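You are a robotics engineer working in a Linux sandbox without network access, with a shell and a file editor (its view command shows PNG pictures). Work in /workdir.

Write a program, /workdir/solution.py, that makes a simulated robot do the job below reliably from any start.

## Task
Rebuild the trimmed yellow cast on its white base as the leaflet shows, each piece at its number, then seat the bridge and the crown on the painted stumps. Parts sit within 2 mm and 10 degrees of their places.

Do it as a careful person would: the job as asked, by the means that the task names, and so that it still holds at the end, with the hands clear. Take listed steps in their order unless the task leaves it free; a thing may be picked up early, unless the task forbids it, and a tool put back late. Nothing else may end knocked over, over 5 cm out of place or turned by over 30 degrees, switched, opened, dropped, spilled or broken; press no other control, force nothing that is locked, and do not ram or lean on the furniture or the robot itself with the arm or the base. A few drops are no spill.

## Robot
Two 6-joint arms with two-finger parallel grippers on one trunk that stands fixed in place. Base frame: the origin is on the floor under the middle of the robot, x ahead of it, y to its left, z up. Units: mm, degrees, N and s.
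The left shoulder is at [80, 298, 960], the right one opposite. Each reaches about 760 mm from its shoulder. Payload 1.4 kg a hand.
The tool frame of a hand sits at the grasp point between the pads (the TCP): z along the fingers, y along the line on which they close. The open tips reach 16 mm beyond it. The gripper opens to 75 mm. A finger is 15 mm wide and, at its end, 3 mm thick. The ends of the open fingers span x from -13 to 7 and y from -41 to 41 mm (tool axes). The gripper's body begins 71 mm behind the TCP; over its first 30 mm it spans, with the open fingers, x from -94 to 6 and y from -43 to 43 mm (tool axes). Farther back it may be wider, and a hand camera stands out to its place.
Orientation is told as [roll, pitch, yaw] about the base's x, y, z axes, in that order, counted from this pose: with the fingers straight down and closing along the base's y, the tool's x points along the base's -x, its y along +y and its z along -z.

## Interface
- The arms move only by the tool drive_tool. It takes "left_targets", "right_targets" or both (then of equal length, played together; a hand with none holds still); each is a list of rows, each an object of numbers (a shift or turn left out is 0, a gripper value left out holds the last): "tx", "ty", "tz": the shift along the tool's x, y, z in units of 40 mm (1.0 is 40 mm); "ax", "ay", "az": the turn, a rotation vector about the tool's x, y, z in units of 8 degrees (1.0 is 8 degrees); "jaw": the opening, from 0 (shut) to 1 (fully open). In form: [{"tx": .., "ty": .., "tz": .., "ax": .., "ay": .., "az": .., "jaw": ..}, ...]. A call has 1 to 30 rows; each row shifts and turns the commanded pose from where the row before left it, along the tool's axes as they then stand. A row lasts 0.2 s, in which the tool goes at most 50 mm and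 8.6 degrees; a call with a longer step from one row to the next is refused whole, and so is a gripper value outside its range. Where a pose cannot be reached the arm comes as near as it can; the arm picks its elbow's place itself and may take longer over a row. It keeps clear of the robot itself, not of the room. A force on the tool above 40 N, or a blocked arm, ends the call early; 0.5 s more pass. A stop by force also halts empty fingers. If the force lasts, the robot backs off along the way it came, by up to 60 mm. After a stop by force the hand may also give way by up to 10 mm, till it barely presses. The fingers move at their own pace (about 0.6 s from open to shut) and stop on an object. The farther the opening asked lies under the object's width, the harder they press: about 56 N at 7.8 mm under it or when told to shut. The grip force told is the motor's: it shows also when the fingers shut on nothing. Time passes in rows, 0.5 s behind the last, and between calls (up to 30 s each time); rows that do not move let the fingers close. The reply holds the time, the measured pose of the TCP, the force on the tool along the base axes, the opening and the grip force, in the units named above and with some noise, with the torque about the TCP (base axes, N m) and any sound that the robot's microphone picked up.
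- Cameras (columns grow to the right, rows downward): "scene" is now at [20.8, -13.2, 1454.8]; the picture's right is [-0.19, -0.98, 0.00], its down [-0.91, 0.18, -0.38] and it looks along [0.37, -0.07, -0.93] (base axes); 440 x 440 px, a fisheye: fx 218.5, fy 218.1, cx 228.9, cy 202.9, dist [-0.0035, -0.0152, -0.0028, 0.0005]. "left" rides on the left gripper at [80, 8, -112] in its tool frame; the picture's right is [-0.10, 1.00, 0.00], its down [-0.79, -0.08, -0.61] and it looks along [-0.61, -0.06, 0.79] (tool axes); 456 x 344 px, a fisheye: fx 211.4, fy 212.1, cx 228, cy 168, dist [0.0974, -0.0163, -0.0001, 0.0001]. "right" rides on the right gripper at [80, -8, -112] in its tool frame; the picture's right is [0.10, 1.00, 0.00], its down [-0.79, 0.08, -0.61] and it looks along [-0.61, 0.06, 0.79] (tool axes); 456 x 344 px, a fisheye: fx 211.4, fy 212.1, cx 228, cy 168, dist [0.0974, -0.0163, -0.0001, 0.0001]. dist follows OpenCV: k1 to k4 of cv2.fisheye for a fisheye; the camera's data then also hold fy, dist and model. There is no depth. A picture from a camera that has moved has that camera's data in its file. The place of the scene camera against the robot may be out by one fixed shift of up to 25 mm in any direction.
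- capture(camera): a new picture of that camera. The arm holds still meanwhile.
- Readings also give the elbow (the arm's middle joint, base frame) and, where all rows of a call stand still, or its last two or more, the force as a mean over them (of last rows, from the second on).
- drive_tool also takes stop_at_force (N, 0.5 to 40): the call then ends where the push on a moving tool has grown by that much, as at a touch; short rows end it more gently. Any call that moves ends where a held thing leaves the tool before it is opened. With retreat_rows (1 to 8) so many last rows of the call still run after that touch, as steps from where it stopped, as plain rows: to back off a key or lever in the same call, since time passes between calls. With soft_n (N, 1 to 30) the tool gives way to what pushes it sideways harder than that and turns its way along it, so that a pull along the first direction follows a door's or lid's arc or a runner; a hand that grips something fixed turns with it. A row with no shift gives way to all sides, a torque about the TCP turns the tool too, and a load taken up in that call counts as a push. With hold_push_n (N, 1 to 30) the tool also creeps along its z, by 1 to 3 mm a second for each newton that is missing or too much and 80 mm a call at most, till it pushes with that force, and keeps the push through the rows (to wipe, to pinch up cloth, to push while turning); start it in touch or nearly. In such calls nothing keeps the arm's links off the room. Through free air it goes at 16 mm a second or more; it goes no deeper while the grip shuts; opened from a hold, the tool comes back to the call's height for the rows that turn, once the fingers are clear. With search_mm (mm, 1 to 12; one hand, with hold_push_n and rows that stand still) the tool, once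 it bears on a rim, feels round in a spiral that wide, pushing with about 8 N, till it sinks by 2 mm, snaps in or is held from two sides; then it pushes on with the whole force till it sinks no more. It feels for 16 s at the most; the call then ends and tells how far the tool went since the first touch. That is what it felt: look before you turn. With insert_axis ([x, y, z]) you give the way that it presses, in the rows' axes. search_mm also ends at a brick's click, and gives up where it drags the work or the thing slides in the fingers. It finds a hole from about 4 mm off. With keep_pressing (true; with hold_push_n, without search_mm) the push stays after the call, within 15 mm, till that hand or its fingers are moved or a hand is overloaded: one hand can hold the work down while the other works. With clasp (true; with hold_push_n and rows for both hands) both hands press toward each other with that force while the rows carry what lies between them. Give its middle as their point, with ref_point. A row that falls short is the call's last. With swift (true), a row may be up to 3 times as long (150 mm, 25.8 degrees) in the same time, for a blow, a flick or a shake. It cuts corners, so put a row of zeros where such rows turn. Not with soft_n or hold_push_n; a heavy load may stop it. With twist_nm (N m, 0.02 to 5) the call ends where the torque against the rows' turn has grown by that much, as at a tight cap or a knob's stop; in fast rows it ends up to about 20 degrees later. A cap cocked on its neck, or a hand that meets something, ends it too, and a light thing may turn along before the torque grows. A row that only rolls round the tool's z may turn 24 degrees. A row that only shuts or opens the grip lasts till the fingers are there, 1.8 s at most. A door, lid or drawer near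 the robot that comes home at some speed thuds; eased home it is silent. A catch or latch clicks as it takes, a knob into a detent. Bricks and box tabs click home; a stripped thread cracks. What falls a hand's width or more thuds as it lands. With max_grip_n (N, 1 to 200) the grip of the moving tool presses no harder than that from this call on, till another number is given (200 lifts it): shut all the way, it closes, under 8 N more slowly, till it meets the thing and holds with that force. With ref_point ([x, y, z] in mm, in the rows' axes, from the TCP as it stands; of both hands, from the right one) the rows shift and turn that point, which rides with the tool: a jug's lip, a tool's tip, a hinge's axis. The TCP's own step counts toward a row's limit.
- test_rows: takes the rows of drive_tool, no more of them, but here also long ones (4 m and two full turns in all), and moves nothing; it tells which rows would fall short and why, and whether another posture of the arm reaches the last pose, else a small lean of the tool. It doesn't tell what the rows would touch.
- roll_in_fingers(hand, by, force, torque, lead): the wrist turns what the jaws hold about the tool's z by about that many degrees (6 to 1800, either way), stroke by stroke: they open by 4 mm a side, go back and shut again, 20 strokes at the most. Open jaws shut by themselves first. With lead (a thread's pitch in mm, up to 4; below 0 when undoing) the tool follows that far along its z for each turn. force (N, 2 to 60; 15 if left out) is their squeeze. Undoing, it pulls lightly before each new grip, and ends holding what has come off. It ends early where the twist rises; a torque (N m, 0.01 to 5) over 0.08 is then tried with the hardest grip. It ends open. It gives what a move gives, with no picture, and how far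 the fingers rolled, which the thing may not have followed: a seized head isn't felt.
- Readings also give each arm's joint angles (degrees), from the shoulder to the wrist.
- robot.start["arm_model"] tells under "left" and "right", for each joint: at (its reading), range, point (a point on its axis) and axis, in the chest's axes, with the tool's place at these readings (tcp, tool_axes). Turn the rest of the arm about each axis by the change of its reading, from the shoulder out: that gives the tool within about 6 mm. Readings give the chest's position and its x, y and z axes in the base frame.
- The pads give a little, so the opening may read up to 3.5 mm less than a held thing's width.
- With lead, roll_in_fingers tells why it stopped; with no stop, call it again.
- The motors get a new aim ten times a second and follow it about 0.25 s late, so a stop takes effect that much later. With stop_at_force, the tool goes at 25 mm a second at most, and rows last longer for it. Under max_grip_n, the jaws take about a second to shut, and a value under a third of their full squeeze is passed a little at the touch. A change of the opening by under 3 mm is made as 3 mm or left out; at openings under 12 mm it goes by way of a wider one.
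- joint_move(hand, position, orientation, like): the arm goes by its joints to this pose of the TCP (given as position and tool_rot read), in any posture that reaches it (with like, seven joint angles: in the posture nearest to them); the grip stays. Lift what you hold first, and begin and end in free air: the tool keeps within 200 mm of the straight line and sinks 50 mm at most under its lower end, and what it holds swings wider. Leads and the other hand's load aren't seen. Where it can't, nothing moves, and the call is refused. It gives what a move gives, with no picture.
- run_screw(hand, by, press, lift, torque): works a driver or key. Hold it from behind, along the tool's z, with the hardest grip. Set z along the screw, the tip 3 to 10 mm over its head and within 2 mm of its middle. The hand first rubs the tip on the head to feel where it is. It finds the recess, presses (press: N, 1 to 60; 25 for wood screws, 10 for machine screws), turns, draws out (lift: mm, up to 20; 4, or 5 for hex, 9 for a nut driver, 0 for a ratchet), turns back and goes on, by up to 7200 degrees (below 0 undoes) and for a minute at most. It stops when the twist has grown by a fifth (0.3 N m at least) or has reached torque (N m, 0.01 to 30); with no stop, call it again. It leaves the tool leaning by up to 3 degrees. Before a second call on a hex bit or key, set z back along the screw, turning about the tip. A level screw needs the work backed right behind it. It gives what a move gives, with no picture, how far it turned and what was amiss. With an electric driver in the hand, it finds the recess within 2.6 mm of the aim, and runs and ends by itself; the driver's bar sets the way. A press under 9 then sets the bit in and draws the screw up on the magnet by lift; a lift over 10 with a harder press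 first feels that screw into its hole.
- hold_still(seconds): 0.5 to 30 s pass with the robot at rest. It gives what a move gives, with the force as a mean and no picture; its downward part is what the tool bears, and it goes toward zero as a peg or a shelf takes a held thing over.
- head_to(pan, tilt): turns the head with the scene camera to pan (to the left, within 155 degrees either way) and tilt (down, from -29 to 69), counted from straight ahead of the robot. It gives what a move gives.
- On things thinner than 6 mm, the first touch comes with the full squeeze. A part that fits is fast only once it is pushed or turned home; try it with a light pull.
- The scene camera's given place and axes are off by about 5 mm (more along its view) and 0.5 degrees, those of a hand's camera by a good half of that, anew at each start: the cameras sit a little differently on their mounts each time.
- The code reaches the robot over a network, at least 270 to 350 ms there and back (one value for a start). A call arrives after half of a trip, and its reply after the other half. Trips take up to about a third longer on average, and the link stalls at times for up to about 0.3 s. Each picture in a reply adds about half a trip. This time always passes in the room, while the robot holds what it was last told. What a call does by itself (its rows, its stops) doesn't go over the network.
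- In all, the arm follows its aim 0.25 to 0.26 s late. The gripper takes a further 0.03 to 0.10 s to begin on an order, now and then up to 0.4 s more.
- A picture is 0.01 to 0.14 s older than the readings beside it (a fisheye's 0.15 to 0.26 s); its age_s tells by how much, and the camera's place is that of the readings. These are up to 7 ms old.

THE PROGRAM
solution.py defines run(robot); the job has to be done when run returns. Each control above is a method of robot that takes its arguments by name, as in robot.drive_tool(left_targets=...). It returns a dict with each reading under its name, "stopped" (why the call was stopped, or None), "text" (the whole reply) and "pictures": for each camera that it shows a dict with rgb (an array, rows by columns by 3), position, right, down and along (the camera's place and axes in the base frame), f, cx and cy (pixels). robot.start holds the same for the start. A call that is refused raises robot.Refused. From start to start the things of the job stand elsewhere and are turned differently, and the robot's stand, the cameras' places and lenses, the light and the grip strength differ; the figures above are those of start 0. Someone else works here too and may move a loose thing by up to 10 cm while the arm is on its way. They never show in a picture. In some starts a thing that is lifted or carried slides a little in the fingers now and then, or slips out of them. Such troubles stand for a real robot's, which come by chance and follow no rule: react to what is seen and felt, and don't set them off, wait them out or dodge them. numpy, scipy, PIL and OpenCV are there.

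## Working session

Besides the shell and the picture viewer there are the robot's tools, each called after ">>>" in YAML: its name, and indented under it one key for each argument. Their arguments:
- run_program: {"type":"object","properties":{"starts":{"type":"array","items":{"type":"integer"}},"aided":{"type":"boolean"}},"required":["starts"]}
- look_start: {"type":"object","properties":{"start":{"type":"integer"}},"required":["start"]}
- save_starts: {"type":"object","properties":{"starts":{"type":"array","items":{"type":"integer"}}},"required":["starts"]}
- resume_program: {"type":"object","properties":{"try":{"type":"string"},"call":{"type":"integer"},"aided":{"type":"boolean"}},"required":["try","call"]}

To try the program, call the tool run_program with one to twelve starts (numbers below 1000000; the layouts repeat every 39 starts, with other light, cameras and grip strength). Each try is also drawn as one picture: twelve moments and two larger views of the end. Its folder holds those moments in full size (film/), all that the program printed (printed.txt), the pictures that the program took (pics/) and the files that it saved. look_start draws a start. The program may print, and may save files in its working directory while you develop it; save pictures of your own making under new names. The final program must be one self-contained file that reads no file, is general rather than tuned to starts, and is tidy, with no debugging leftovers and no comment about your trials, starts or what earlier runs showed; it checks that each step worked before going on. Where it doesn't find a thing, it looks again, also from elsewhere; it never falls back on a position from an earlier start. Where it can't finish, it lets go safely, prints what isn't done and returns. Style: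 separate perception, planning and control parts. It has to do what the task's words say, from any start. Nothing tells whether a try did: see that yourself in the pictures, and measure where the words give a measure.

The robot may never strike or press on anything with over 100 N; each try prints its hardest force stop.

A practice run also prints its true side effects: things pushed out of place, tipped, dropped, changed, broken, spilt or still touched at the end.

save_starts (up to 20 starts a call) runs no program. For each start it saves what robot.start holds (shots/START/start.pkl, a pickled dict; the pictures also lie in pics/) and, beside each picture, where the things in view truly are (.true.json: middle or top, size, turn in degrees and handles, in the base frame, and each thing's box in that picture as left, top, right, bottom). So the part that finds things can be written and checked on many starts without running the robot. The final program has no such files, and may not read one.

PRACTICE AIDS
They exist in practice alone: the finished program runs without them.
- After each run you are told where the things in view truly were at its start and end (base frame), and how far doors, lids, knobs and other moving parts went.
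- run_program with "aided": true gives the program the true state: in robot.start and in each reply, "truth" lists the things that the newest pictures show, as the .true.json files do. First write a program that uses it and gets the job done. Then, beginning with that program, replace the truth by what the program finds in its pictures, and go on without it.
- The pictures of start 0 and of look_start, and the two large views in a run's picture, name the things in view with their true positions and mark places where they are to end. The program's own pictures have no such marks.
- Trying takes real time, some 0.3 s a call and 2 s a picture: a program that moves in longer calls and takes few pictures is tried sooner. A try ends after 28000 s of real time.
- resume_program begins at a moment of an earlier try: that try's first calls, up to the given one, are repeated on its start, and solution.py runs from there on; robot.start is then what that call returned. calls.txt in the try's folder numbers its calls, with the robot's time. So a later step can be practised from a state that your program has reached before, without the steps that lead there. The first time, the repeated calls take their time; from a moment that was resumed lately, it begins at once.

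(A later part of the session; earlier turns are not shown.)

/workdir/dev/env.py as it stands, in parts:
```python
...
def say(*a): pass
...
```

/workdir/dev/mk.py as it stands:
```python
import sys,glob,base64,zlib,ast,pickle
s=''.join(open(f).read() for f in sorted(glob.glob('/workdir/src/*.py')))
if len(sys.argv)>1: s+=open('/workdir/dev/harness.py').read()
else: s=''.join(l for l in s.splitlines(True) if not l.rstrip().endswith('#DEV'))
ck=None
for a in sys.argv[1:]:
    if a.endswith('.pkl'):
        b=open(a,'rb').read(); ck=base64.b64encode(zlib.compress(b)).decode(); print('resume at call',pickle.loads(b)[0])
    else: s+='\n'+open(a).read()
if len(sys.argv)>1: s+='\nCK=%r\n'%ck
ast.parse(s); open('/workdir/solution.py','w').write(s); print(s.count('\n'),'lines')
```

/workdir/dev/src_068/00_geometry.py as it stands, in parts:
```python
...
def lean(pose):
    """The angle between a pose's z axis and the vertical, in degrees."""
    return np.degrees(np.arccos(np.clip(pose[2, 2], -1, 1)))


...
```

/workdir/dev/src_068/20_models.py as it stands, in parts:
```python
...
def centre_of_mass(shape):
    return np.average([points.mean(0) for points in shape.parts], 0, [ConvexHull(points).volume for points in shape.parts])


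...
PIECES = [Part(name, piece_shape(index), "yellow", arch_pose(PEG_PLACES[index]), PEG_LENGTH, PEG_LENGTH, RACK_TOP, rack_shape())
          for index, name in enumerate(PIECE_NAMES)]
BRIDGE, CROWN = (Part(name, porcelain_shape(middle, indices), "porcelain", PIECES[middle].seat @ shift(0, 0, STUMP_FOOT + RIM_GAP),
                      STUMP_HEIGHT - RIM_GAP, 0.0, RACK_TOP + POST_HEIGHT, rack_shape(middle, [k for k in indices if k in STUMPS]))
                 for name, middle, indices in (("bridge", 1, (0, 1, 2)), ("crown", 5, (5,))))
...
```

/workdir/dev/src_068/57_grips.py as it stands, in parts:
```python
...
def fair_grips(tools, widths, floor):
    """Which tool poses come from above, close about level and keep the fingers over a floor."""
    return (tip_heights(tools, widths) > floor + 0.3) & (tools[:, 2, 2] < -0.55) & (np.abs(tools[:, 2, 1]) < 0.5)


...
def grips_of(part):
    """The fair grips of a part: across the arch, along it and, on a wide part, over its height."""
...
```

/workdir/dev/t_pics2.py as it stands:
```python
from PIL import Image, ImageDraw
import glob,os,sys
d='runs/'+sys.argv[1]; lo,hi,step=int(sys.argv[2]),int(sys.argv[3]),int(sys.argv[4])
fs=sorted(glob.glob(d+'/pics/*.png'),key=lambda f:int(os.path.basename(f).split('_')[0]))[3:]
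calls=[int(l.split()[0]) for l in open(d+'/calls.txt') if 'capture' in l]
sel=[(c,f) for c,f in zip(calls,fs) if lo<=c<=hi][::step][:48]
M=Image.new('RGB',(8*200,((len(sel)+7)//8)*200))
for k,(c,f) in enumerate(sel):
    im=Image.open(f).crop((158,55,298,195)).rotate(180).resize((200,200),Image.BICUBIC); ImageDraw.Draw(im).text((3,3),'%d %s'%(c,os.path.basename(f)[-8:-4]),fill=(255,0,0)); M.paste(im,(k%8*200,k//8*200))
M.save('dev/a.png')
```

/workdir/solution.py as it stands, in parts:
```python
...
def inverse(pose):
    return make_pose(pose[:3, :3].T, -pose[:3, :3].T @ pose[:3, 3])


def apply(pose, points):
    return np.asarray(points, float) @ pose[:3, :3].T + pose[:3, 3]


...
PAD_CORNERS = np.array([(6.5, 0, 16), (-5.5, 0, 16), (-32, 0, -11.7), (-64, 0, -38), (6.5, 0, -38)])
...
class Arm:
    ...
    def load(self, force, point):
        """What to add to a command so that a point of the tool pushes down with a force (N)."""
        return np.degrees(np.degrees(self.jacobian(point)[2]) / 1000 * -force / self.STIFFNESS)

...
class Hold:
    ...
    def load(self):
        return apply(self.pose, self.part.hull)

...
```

View /workdir/dev/a.png

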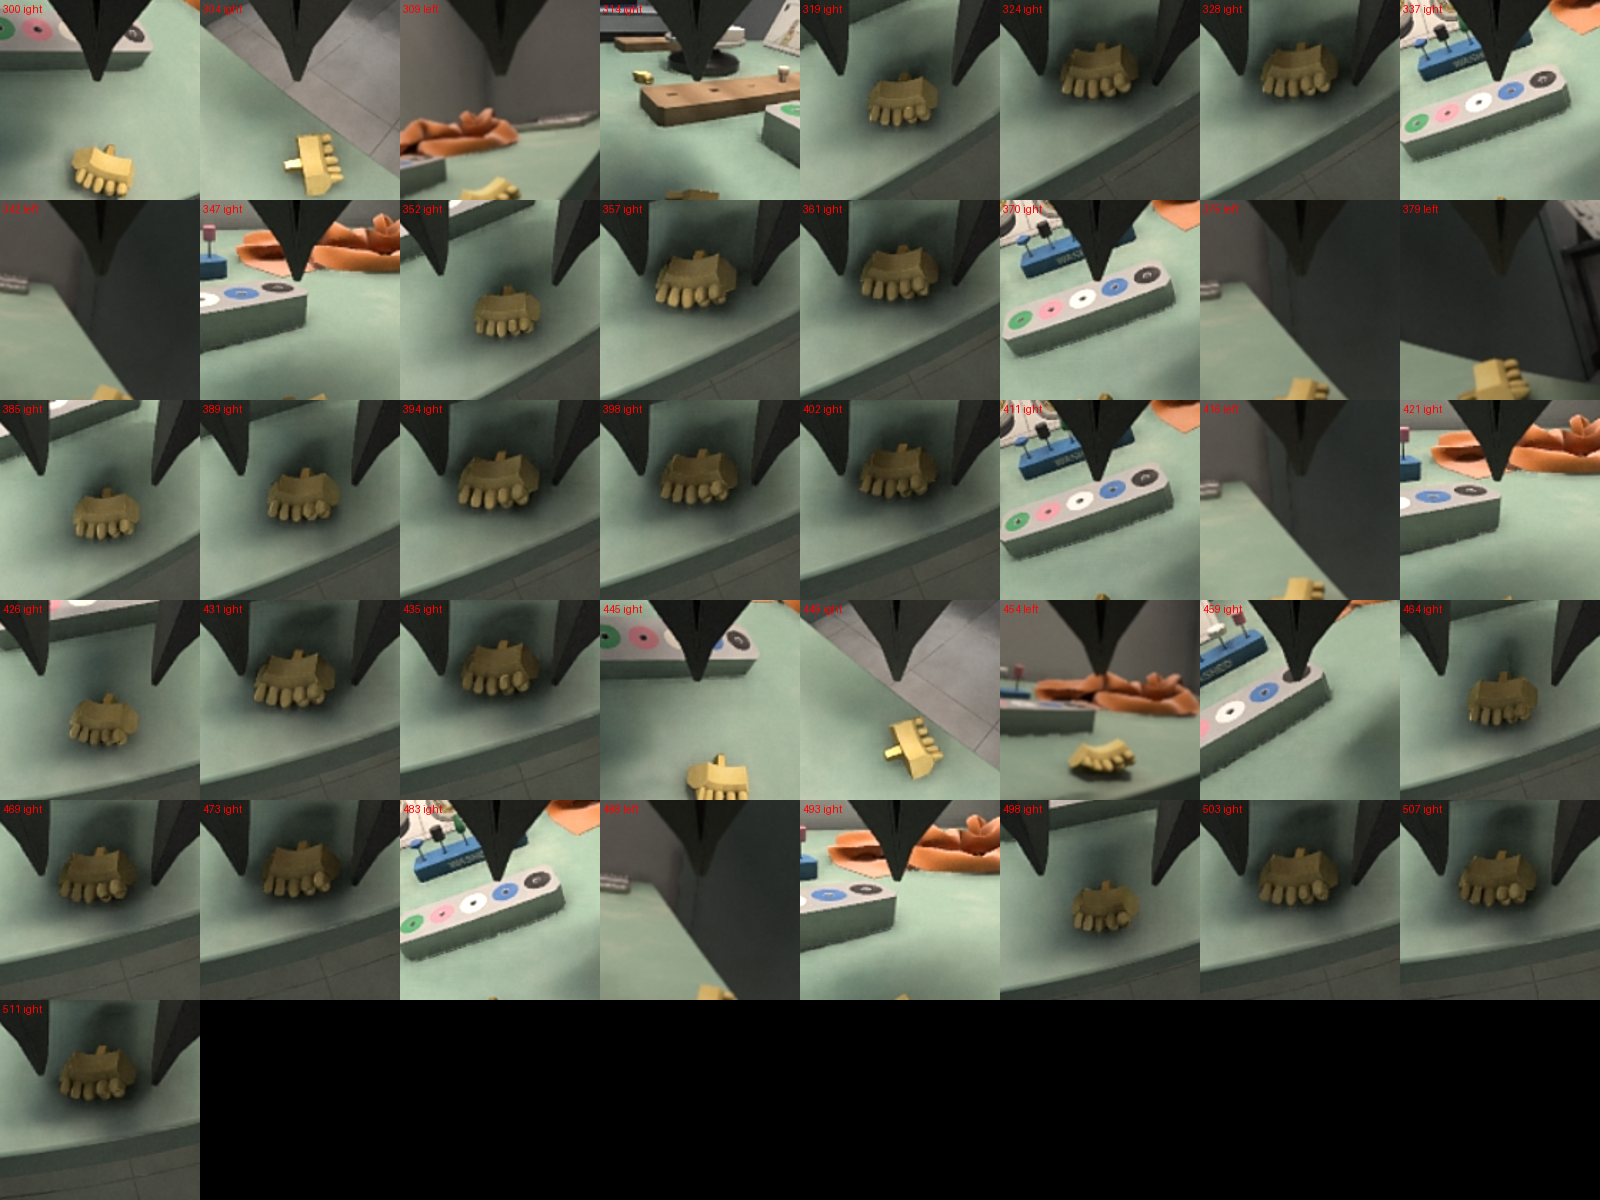

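```bash
cd /workdir; python dev/t_pics2.py 070_start37 255 300 1; cp dev/a.png dev/b.png; python dev/t_pics2.py 070_start37 511 1157 5; cat > dev/t_lie.py <<'EOF'
exec(open("dev/env.py").read())
for part in PIECES[3:5]+(BRIDGE,) if isinstance(PIECES,tuple) else PIECES[3:5]+[BRIDGE]:
    g=grips_of(part); print(part.name,len(g.costs),'com',centre_of_mass(part.shape))
    for k,r in enumerate(part.rests):
        T=r@g.poses; fair=fair_grips(T,g.widths,-1.4); ax=np.abs(g.poses[:,:3,1]).argmax(1)
        print(' rest',k,'lean %.0f'%lean(r),r[2,:3].round(2),[( 'xyz'[a],int((fair&(ax==a)).sum()),round(float(g.costs[fair&(ax==a)].min()),1),round(float(g.widths[fair&(ax==a)].mean()),1)) for a in range(3) if (fair&(ax==a)).any()])
    for k,r in enumerate(part.leans):
        T=r@g.poses; fair=fair_grips(T,g.widths,-1.4); ax=np.abs(g.poses[:,:3,1]).argmax(1)
        print(' lean',k,r[2,:3].round(2),[( 'xyz'[a],int((fair&(ax==a)).sum()),round(float(g.costs[fair&(ax==a)].min()),1)) for a in range(3) if (fair&(ax==a)).any()])
EOF
python dev/t_lie.py | cut -c1-200
```

```text
short front piece 3427 com [-0.19  1.05  9.19]
 rest 0 lean 0 [0. 0. 1.] [('x', 376, 1.5, 29.8), ('y', 1320, -0.0, 15.3)]
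 rest 1 lean 90 [ 0.9  -0.44  0.  ] [('y', 162, 2.6, 15.9), ('z', 172, 1.1, 31.1)]
 rest 2 lean 90 [-0.81 -0.58  0.  ] [('y', 62, 3.0, 16.1), ('z', 156, 1.1, 31.1)]
 rest 3 lean 112 [ 0.01 -0.92 -0.38] [('x', 164, 1.5, 30.1)]
 rest 4 lean 175 [ 0.06  0.06 -1.  ] [('x', 218, 1.5, 29.7), ('y', 553, -0.0, 15.5)]
 rest 5 lean 119 [-0.06  0.87 -0.49] [('x', 138, 1.5, 29.4)]
 rest 6 lean 90 [0.14 0.99 0.  ] [('x', 33, 2.9, 22.3), ('z', 112, 1.1, 31.1)]
 rest 7 lean 90 [ 0.02 -1.    0.  ] [('x', 176, 1.5, 30.1), ('z', 149, 1.1, 31.1)]
 rest 8 lean 48 [ 0.67 -0.32  0.67] [('y', 773, 0.0, 15.4)]
long front piece 1976 com [0.24 1.54 9.45]
 rest 0 lean 0 [0. 0. 1.] [('x', 358, 1.5, 37.5), ('y', 627, -0.0, 16.1)]
 rest 1 lean 114 [-0.02 -0.91 -0.41] [('x', 206, 1.6, 37.5)]
 rest 2 lean 172 [-0.06 -0.13 -0.99] [('x', 241, 1.5, 37.5), ('y', 377, 0.0, 16.3)]
 rest 3 lean 90 [-0.9  -0.43  0.  ] [('y', 41, 1.7, 15.2), ('z', 2, 3.0, 30.7)]
 rest 4 lean 113 [ 0.01  0.92 -0.39] [('x', 192, 1.5, 37.4)]
 rest 5 lean 38 [-0.56 -0.26  0.78] [('y', 380, 0.0, 16.0)]
 rest 6 lean 90 [ 0.01  1.   -0.  ] [('x', 140, 1.5, 37.2), ('z', 1, 3.2, 30.7)]
 rest 7 lean 90 [-0.04 -1.    0.  ] [('x', 198, 1.6, 37.5), ('z', 2, 3.2, 30.7)]
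bridge 4212 com [-2.17  0.47  4.8 ]
 rest 0 lean 0 [0. 0. 1.] [('x', 317, 0.0, 27.9), ('y', 549, -0.1, 10.4)]
 rest 1 lean 179 [ 0.01  0.   -1.  ] [('x', 302, 0.0, 27.9), ('y', 571, -0.0, 10.0)]
 rest 2 lean 112 [-0.04 -0.92 -0.38] [('x', 385, 0.0, 27.9), ('z', 118, 0.1, 7.4)]
 rest 3 lean 117 [ 0.08  0.89 -0.45] [('x', 379, 0.0, 27.9), ('z', 92, 0.1, 7.7)]
 rest 4 lean 93 [-0.04 -1.   -0.05] [('x', 370, 0.0, 27.9), ('z', 266, -0.1, 7.4)]
 rest 5 lean 93 [ 0.09  0.99 -0.05] [('x', 360, 0.0, 27.9), ('z', 271, 0.0, 7.7)]
 lean 0 [ 0.   -0.45  0.89] [('x', 470, 0.0)]
 lean 1 [0.   0.45 0.89] [('x', 442, 0.0)]
 lean 2 [0.45 0.   0.89] [('y', 726, -0.1)]
 lean 3 [-0.45  0.    0.89] [('y', 923, -0.1)]
```

View /workdir/dev/b.png

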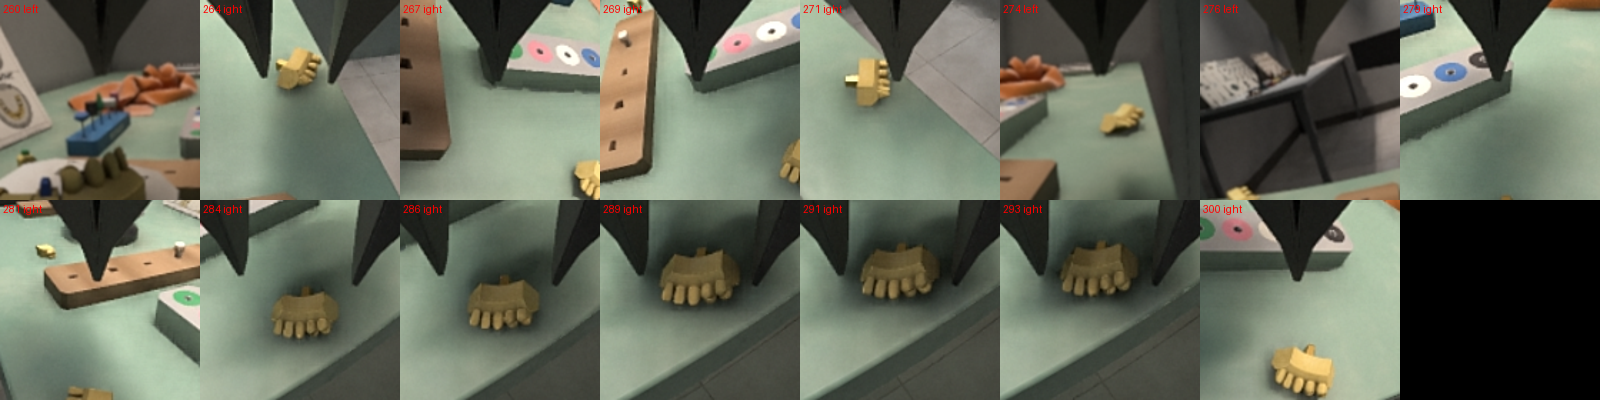

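View /workdir/dev/a.png

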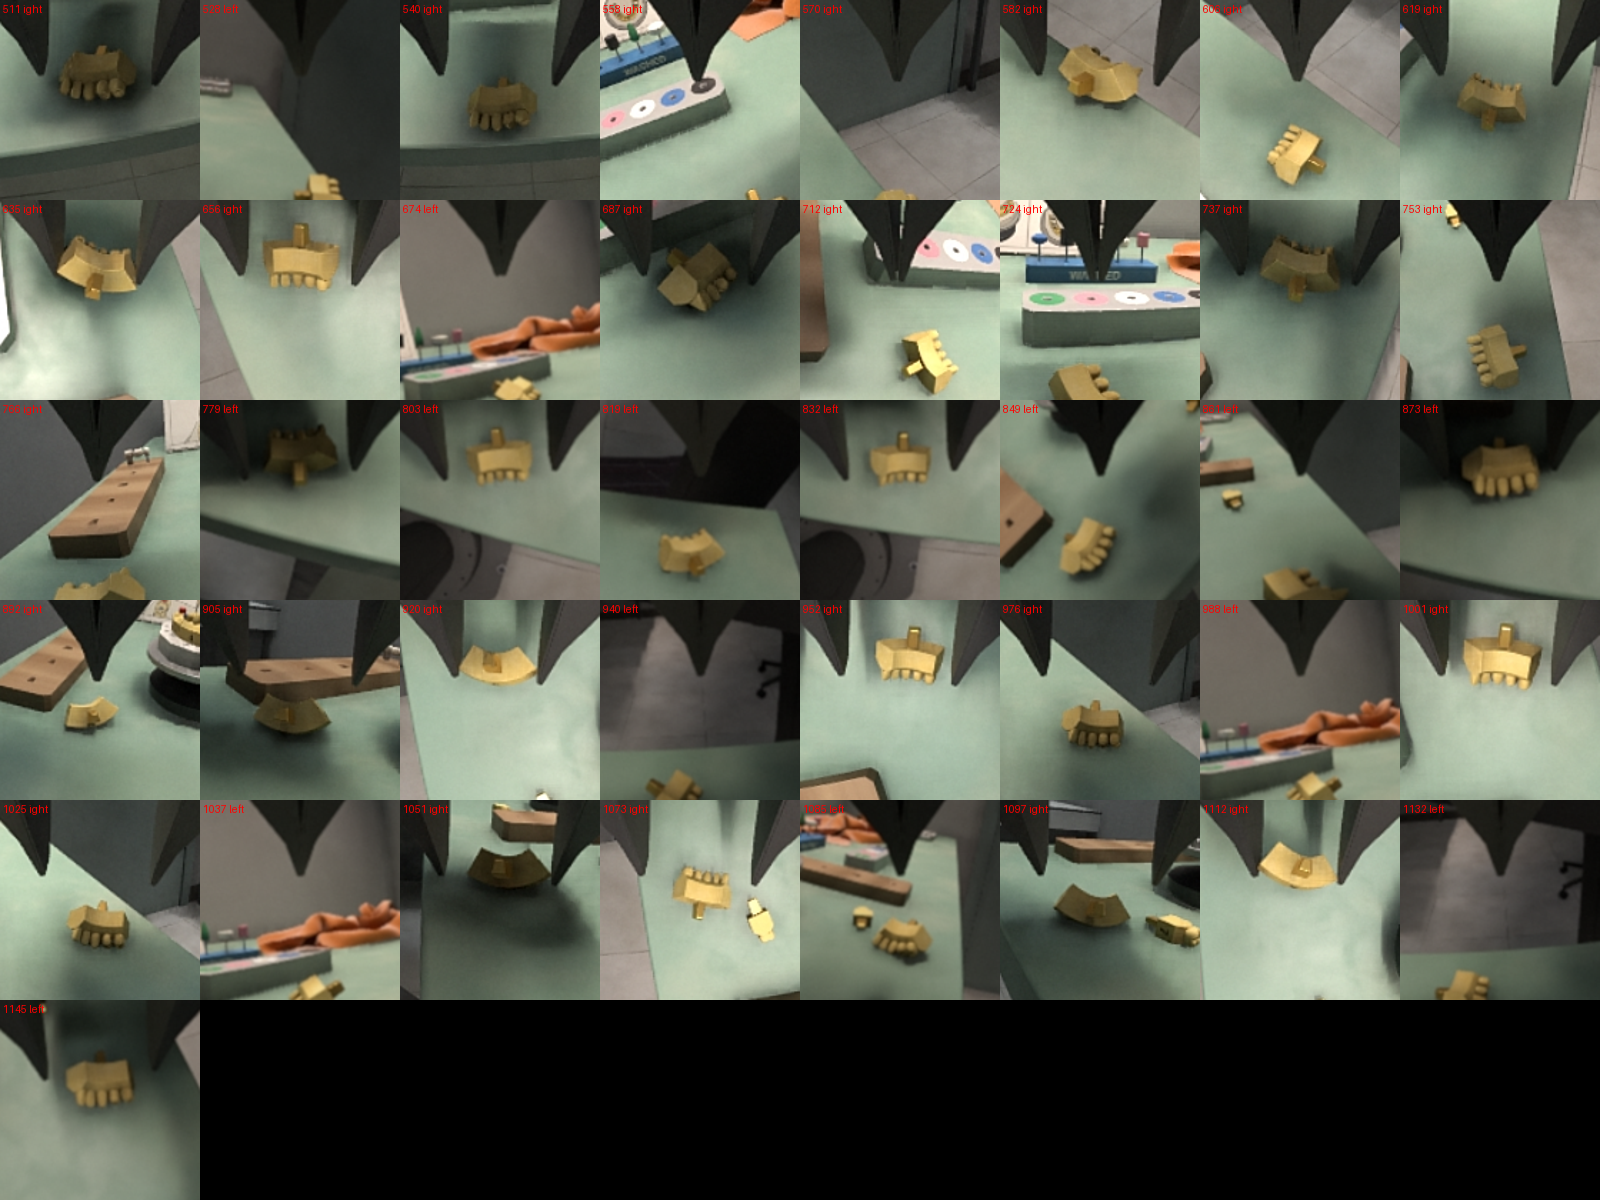

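```bash
cd /workdir; cat dev/exp_run.py | cut -c1-200; grep -n "LIMIT" dev/harness.py | cut -c1-200; sed -i 's/LIMIT *= *18/LIMIT=6/' dev/exp_run.py dev/harness.py; python dev/mk.py dev/exp_run.py; grep -n "LIMIT" solution.py | cut -c1-160
```

```text
def run(robot):
    robot=Proxy(robot); t0=time.process_time()
    try:
        if CK:
            w,=restore(); w.room.last_seen={k:v for k,v in w.room.last_seen.items() if np.ndim(v)==2}
            w.cast_in_doubt=True; w.offered=False; w.missed=None
            for a in w.arms:
                was=a.motors; a._read(robot.start)
                if np.abs(was-a.motors).max()>3:
                    a.joints=None; a._read(robot.start); a.command=a.kinematics.forward(a.motors); a.reset_command(); a.jaw=a.opening/75
                    if np.abs(a.motors-w.PARKED).max()>10: w.active=a
        else:
            w=Job(robot); w.get_ready(); checkpoint('0',w)
            say([(p.name[:3],round(float(f.score),1),round(lean(f.pose)),'R'*int(f.racked)) for p,f in w.room.loose.items() if f.score<1.05 or lean(f.pose)>1], len(w.room.loose))
        w.assemble()
        w.leave(); print('DONE')
    except Exception: print(traceback.format_exc()[-400:])
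    finally: save_log(); say('cpu',round(time.process_time()-t0),'t',robot.last.get('time'))
38:    if len(TROUBLES)>=LIMIT: raise RuntimeError('too many troubles')
39:LIMIT=18
3279 lines
3256:    if len(TROUBLES)>=LIMIT: raise RuntimeError('too many troubles')
3257:LIMIT=6
```

>>> run_program:
  starts: [37]
  aided: true

```text
start 37: the program ran to its end; ended at 1908 s after 826 calls; force stops 0; side effects: none; picture: runs/071_start37/film.png
truly, at the start (base frame, mm): white cast base middle [455.0, 74.0, 767.0], turned -43.0 degrees; red die middle [265.0, 87.0, 754.0], turned -168.0 degrees; gap piece middle [359.0, 18.0, 751.0], turned -111.0 degrees; blue die middle [592.0, 135.0, 754.0], turned 116.0 degrees; short front piece middle [373.0, 180.0, 760.0], turned -42.0 degrees; long front piece middle [498.0, -141.0, 755.0], turned -72.0 degrees; green die middle [610.0, 63.0, 754.0], turned 16.0 degrees; molar piece middle [417.0, -18.0, 745.0], turned -119.0 degrees; porcelain bridge middle [423.0, 237.0, 766.0], turned -42.0 degrees; wooden die rack middle [373.0, 179.0, 753.0], turned -42.0 degrees; wooden die rack middle [527.0, -25.0, 753.0], turned -45.0 degrees; cast leaflet middle [719.0, 213.0, 873.0], turned -49.0 degrees
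truly, at the end (base frame, mm): white cast base middle [455.0, 74.0, 767.0], turned -43.0 degrees; red die middle [445.0, 101.0, 798.0], turned -128.0 degrees; gap piece middle [439.0, 92.0, 795.0], turned -120.0 degrees; blue die middle [435.0, 84.0, 798.0], turned -109.0 degrees; short front piece middle [435.0, 67.0, 799.0], turned -78.0 degrees; long front piece middle [454.0, 53.0, 799.0], turned 3.0 degrees; green die middle [475.0, 59.0, 798.0], turned 34.0 degrees; molar piece middle [483.0, 66.0, 799.0], turned 40.0 degrees; porcelain bridge middle [440.0, 93.0, 812.0], turned -119.0 degrees; porcelain crown middle [474.0, 59.0, 812.0], turned 34.0 degrees
Trouble: the green die is not where it was
Trouble: the molar piece is not where it was
DONE
```

```bash
cd /workdir; sed -i 's/^LIMIT=6/LIMIT=5/' dev/harness.py; python dev/mk.py dev/exp_run.py runs/071_start37/ck_4.pkl; cat dev/harness.py | sed -n 1,60p | cut -c1-170
```

```text
resume at call 267
3279 lines


import pickle, sys, types, base64, zlib, time, traceback
np.set_printoptions(suppress=True, precision=2, linewidth=200)
PROXY=None; LOG=[]
def get_proxy(): return PROXY
class Proxy:
    def __init__(self, robot):
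        global PROXY
        self.r=robot; self.n=0; self.cap=1500; self.start=robot.start; self.Refused=robot.Refused; PROXY=self; self.last=robot.start
        m=types.ModuleType(__name__); m.__dict__.update(globals()); sys.modules[__name__]=m
    def __reduce__(self): return (get_proxy,())
    def __getattr__(self,name):
        if name.startswith('__'): raise AttributeError(name)
        def call(**k):
            if self.n>self.cap: raise RuntimeError('call cap')
            self.n+=1; self.last=getattr(self.r,name)(**k); return self.last
        return call
def checkpoint(name,*state):
    pickle.dump((PROXY.n,pickle.dumps(state)),open('ck_%s.pkl'%name,'wb')); say('CK',name)
def restore():
    n,s=pickle.loads(zlib.decompress(base64.b64decode(CK))); PROXY.n=n; PROXY.cap=n+MORE; return pickle.loads(s)
def note(**k): LOG.append(dict(k,call=PROXY.n))
def save_log(): pickle.dump(LOG,open('log.pkl','wb'))
def snap(arm,**k):
    p=arm.look(); note(kind='pic',hand=arm.hand,camera=p.camera,joints=p.joints,tool=arm.tool,opening=arm.opening,**k); return p
def _by_name(name): return [p for p in PARTS if p.name==name][0]
Part.__reduce__=lambda self:(_by_name,(self.name,))

def fmt(c): return (np.asarray(c)*[1,1,1,57.3,57.3,57.3]).round(1)
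def say(*a): open('say.txt','a').write(' '.join([str(PROXY.n)]+[re.sub(r' +',' ',str(x)).replace('[ ','[').replace(' ]',']') for x in a])+'\n')
import re
def shot(arm,view,what,parts,**k):
    p=view.picture; note(kind='shot',what=what,hand=arm.hand,rgb=cv2.imencode('.png',np.uint8(np.clip(p.rgb,0,255)))[1],camera=view.camera,opening=arm.opening,tool=arm.to
TROUBLES=[]
def budget():
    TROUBLES.append(1)
    if len(TROUBLES)>=LIMIT: raise RuntimeError('too many troubles')
LIMIT=5
MORE=900
```

>>> resume_program:
  try: "070_start37"
  call: 281
  aided: true

```text
start 37: the program ran to its end; ended at 1160 s after 190 calls; force stops 0; side effects: none; picture: runs/072_start37/film.png
truly, at the start (base frame, mm): white cast base middle [455.0, 74.0, 767.0], turned -43.0 degrees; red die middle [265.0, 87.0, 754.0], turned -168.0 degrees; gap piece middle [359.0, 18.0, 751.0], turned -111.0 degrees; blue die middle [592.0, 135.0, 754.0], turned 116.0 degrees; short front piece middle [373.0, 180.0, 760.0], turned -42.0 degrees; long front piece middle [498.0, -141.0, 755.0], turned -72.0 degrees; green die middle [610.0, 63.0, 754.0], turned 16.0 degrees; molar piece middle [417.0, -18.0, 745.0], turned -119.0 degrees; porcelain bridge middle [423.0, 237.0, 766.0], turned -42.0 degrees; wooden die rack middle [373.0, 179.0, 753.0], turned -42.0 degrees; wooden die rack middle [527.0, -25.0, 753.0], turned -45.0 degrees; cast leaflet middle [719.0, 213.0, 873.0], turned -49.0 degrees
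truly, at the end (base frame, mm): white cast base middle [455.0, 74.0, 767.0], turned -42.0 degrees; long front piece middle [523.0, -169.0, 750.0], turned -153.0 degrees; green die middle [610.0, 63.0, 754.0], turned 16.0 degrees; molar piece middle [417.0, -18.0, 745.0], turned -119.0 degrees; porcelain crown middle [554.0, 2.0, 766.0], turned -45.0 degrees; bur stand middle [603.0, -130.0, 751.0], turned -45.0 degrees; wooden die rack middle [527.0, -25.0, 753.0], turned -45.0 degrees; blue polishing lens middle [650.0, -6.0, 764.0], turned -45.0 degrees; black sanding drum middle [669.0, -25.0, 767.0], turned -45.0 degrees; green polishing cone middle [688.0, -44.0, 770.0], turned -45.0 degrees; blue drying rack middle [688.0, -45.0, 749.0], turned -45.0 degrees; white felt wheel middle [707.0, -64.0, 763.0], turned -45.0 degrees; pink grinding stone middle [726.0, -83.0, 766.0], turned -45.0 degrees; wooden die rack middle [373.0, 179.0, 753.0], turned -42.0 degrees; orange bench towel middle [875.0, -230.0, 759.0], its own corners [[857.0, -331.0, 741.0], [981.0, -290.0, 745.0], [860.0, -134.0, 752.0], [744.0, -155.0, 741.0]], 31% lying open; cast leaflet middle [719.0, 213.0, 873.0], turned -49.0 degrees
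Trouble: the long front piece is not where it was
Trouble: the fingers do not hold the long front piece as meant
Trouble: the fingers do not hold the long front piece as meant
Trouble: the fingers do not hold the long front piece as meant
Trouble: the long front piece is not where it was
^
  File "solution.py", line 3087, in persist
    self.recover(trouble)
    ~~~~~~~~~~~~^^^^^^^^^
  File "solution.py", line 3062, in recover
    say(); budget() #DEV
           ~~~~~~^^
  File "solution.py", line 3256, in budget
    if len(TROUBLES)>=LIMIT: raise RuntimeError('too many troubles')
                             ^^^^^^^^^^^^^^^^^^^^^^^^^^^^^^^^^^^^^^^
RuntimeError: too many troubles
```

```bash
cd /workdir; cp dev/final_070.py solution.py; cut -c1-160 runs/072_start37/say.txt; cat > dev/t_lie2.py <<'EOF'
exec(open("dev/env.py").read())
L=pickle.load(open('runs/072_start37/log.pkl','rb')); part=PIECES[4]
x=part.hull[np.argsort(part.hull[:,0])]; print('ends',x[:3].round(1).tolist(),x[-3:].round(1).tolist())
misses=[int(l.split()[0]) for l in open('runs/072_start37/say.txt') if ' miss ' in l]
for m in misses:
    e=[e for e in L if e['kind']=='shot' and e['what']=='sight' and e['call']<=m][-1]
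    pose=e['parts'][0][1]; T=e['tool']; h=inverse(T)@pose
    P=apply(h,part.hull); o=np.argsort(P[:,1])
    print(m,'score %.2f'%e['score'],'up',pose[2,:3].round(2),'tool z',T[2,:3].round(2),'tips z %.1f'%apply(T,PAD_CORNERS)[:,2].min(),'low %.1f'%apply(pose,part.hull)[:,2].min())
    print('   -y',P[o[:3]].round(1).tolist(),'+y',P[o[-3:]].round(1).tolist(),'heights',apply(pose,part.hull)[np.r_[o[:2],o[-2:]],2].round(1))
    print('   truth',[(t['centre'],t['yaw'],t['tilt']) for t in e.get('truth') or [] if 'long' in t['name']])
EOF
timeout 60 python dev/t_lie2.py | cut -c1-260
```

```text
276
308 miss long front piece w 37.5 51.9 32.3 5.0
308
344 miss long front piece w 37.5 36.1 30.9 25.0
344
380 miss long front piece w 37.5 51.0 34.4 5.0
380
412 pick long front piece right  tilt -9  off -0.6 tries 0 [0.2 -0.7 0.5] w 37.5 36.5 36.1 F 20.9 sc 1.27 sank [-0.6 -0.3 -0.6]
423 put 113 [0. 0.9] 2 [-0.7 -1.6 0.3 -0. 0.3 0.1] 0.2
441 pick long front piece right  tilt 37  off -0.1 tries 0 [-0.8 -0.3 0.4] w 37.5 37.0 36.3 F 22.0 sc 1.43 sank [-1.6 -0. 0.1]
451 put 172 [-0.1 -0.1] 1 [2. -0.5 1.8 -0. -0.2 0.9] 0.2
457
457 cpu 46 t None
ends [[-19.5, 1.0, 0.0], [-19.5, 1.0, 9.8], [-17.6, 2.8, 12.7]] [[17.2, -0.3, 12.7], [18.3, -2.6, 9.8], [18.3, -2.6, 0.0]]
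308 score 1.32 up [ 0.02  1.   -0.  ] tool z [-0.15  0.09 -0.99] tips z 742.8 low 739.1
   -y [[6.5, -19.2, 13.2], [-3.2, -19.1, 14.6], [9.0, -17.9, 10.5]] +y [[9.8, 17.0, 11.2], [7.3, 18.7, 13.6], [-2.5, 18.9, 15.0]] heights [743.8 743.8 746.7 746.8]
   truth [([530.0, -197.0, 749.0], -84.0, 90)]
344 score 1.34 up [ 0.04  1.   -0.01] tool z [-0.16  0.09 -0.98] tips z 742.2 low 738.8
   -y [[5.6, -19.1, 12.7], [-4.1, -18.9, 14.2], [8.1, -17.8, 10.1]] +y [[9.0, 17.1, 11.2], [6.5, 18.8, 13.6], [-3.2, 19.0, 15.2]] heights [743.9 743.9 746.1 746.2]
   truth [([531.0, -192.0, 749.0], -82.0, 90)]
380 score 1.36 up [0.04 1.   0.  ] tool z [-0.13  0.1  -0.99] tips z 741.9 low 738.7
   -y [[5.8, -19.6, 12.1], [-4.0, -19.3, 13.5], [8.3, -18.3, 9.6]] +y [[9.7, 16.6, 11.2], [7.2, 18.3, 13.6], [-2.5, 18.6, 14.9]] heights [743.9 743.9 745.9 745.9]
   truth [([531.0, -183.0, 749.0], -79.0, 90)]
```

```bash
cd /workdir; for d in runs/069_start29 runs/070_start38; do cmp solution.py $d/solution.py && echo same as $d; done; grep -n -i "truth\|pickle\|open(\|#DEV\|trial\|start [0-9]" solution.py | head; grep -n "^ *#" solution.py | grep -v "=====" | cut -c1-150 | head -50
```

```text
same as runs/069_start29
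same as runs/070_start38
40:# Geometry. A pose is a 4 x 4 matrix; lengths are in mm.
187:# The arms: six joints, in degrees, from the shoulder out.
270:# The things of the job, as shapes.
276:# In the base's frame the top face is at z = 0 and the front teeth are toward -y.
278:# Sockets 1 to 7: x, y, the angle of the outward direction, and the outer and inner widths.
316:# The cast is an arch that is sawn into seven pieces. Places on it are lengths from the front's middle.
317:# A piece's frame is at the root of its peg, with x along the arch and -y pointing out of it.
322:# Half of a cross-section, as (y, z).
326:# Place, width, depth, height, and the share of the width and of the depth that is left near the top.
329:# Length, outer width and inner width, at the root and at the tip.
331:# The colour, and the width and depth at the foot and at the top.
333:# The porcelain teeth, by the piece that they sit on: width, depth and height of the rim and of three rings.
338:# The racks: a board, and the height at which the porcelain sits on its posts.
464:# A rack's bare post, which has the colour of porcelain.
482:# The leaflet's frame is on the bench under the middle of its lower edge, with y toward its back.
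487:# The hand, in its tool frame.
498:# Cuts through a finger: z, the x of its back edge, and from the closing plane the y of the inner
499:# and outer face at its front edge and of the inner face at its back edge.
502:# The corners of a finger's inner face, and the point between the pads that a grip is steered by.
524:# Perception: pictures, and the fit of a known shape to their edges.
527:# Middle and spread of log(red / green) and log(blue / green), for each kind of surface.
794:# Perception: finding things without a close guess.
903:# Perception: what the arms' readings miss, learnt from their views of the base.
994:# Perception: the survey of the bench, and telling which part lies how.
1025:    # Where parts are sought: their material, and the height of their middle on the bench or in a rack.
1116:# The surfaces that cannot be told from a part's material by their colour.
1333:        # The crown's outline is much the same however it lies.
1355:# Perception: following a part into the fingers and onto its seat.
1430:# Planning: what stands in the way.
1557:# Planning: routes, and places to look from.
1656:# Planning: how to grip a part, and where to put it down for another grip.
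1901:    # The cost under which a plan is taken, by the number of groups of rests that have not been thought of yet.
2092:# Control: one arm.
2297:# Control: getting to know the bench.
2589:# Control: picking parts up, putting them down and seating them.
2693:    # The arms sag, so that the fingers meet a floor about this much higher than they are read to.
2795:        # The crown is too small to show its own height.
3024:# The job.
```

>>> run_program:
  starts: [30]
  aided: true

```text
start 30: the program ran to its end; ended at 1694 s after 752 calls; force stops 1, the hardest at 40 N; side effects: none; picture: runs/073_start30/film.png
truly, at the start (base frame, mm): white cast base middle [458.0, 125.0, 767.0], turned -66.0 degrees; red die middle [357.0, 28.0, 754.0], turned 79.0 degrees; gap piece middle [344.0, 139.0, 751.0], turned 179.0 degrees; blue die middle [491.0, -88.0, 754.0], turned 154.0 degrees; short front piece middle [315.0, 200.0, 760.0], turned -50.0 degrees; long front piece middle [469.0, -20.0, 760.0], turned -42.0 degrees; green die middle [292.0, 70.0, 754.0], turned 158.0 degrees; porcelain bridge middle [372.0, 250.0, 766.0], turned -50.0 degrees; wooden die rack middle [314.0, 200.0, 753.0], turned -50.0 degrees; cast leaflet middle [633.0, 202.0, 873.0], turned -46.0 degrees; wooden die rack middle [494.0, 7.0, 753.0], turned -42.0 degrees; bur stand middle [568.0, -94.0, 751.0], turned -45.0 degrees
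truly, at the end (base frame, mm): white cast base middle [458.0, 125.0, 767.0], turned -67.0 degrees; red die middle [460.0, 154.0, 798.0], turned -151.0 degrees; gap piece middle [451.0, 149.0, 795.0], turned -144.0 degrees; blue die middle [444.0, 143.0, 798.0], turned -135.0 degrees; short front piece middle [437.0, 128.0, 799.0], turned -101.0 degrees; long front piece middle [448.0, 107.0, 799.0], turned -21.0 degrees; green die middle [470.0, 104.0, 798.0], turned 9.0 degrees; molar piece middle [480.0, 106.0, 799.0], turned 15.0 degrees; porcelain bridge middle [453.0, 149.0, 812.0], turned -144.0 degrees; porcelain crown middle [470.0, 105.0, 812.0], turned 9.0 degrees
Trouble: the blue die does not go in
Trouble: the left arm was stopped: stopped in row 10 (left hand): the force on the tool passed its limit at 40 N (the readings are from after the stop); the commanded pose is now the measured one
Trouble: the molar piece is not where it was
Trouble: the molar piece is not where it was
The cast is rebuilt, with the bridge and the crown on it.
```

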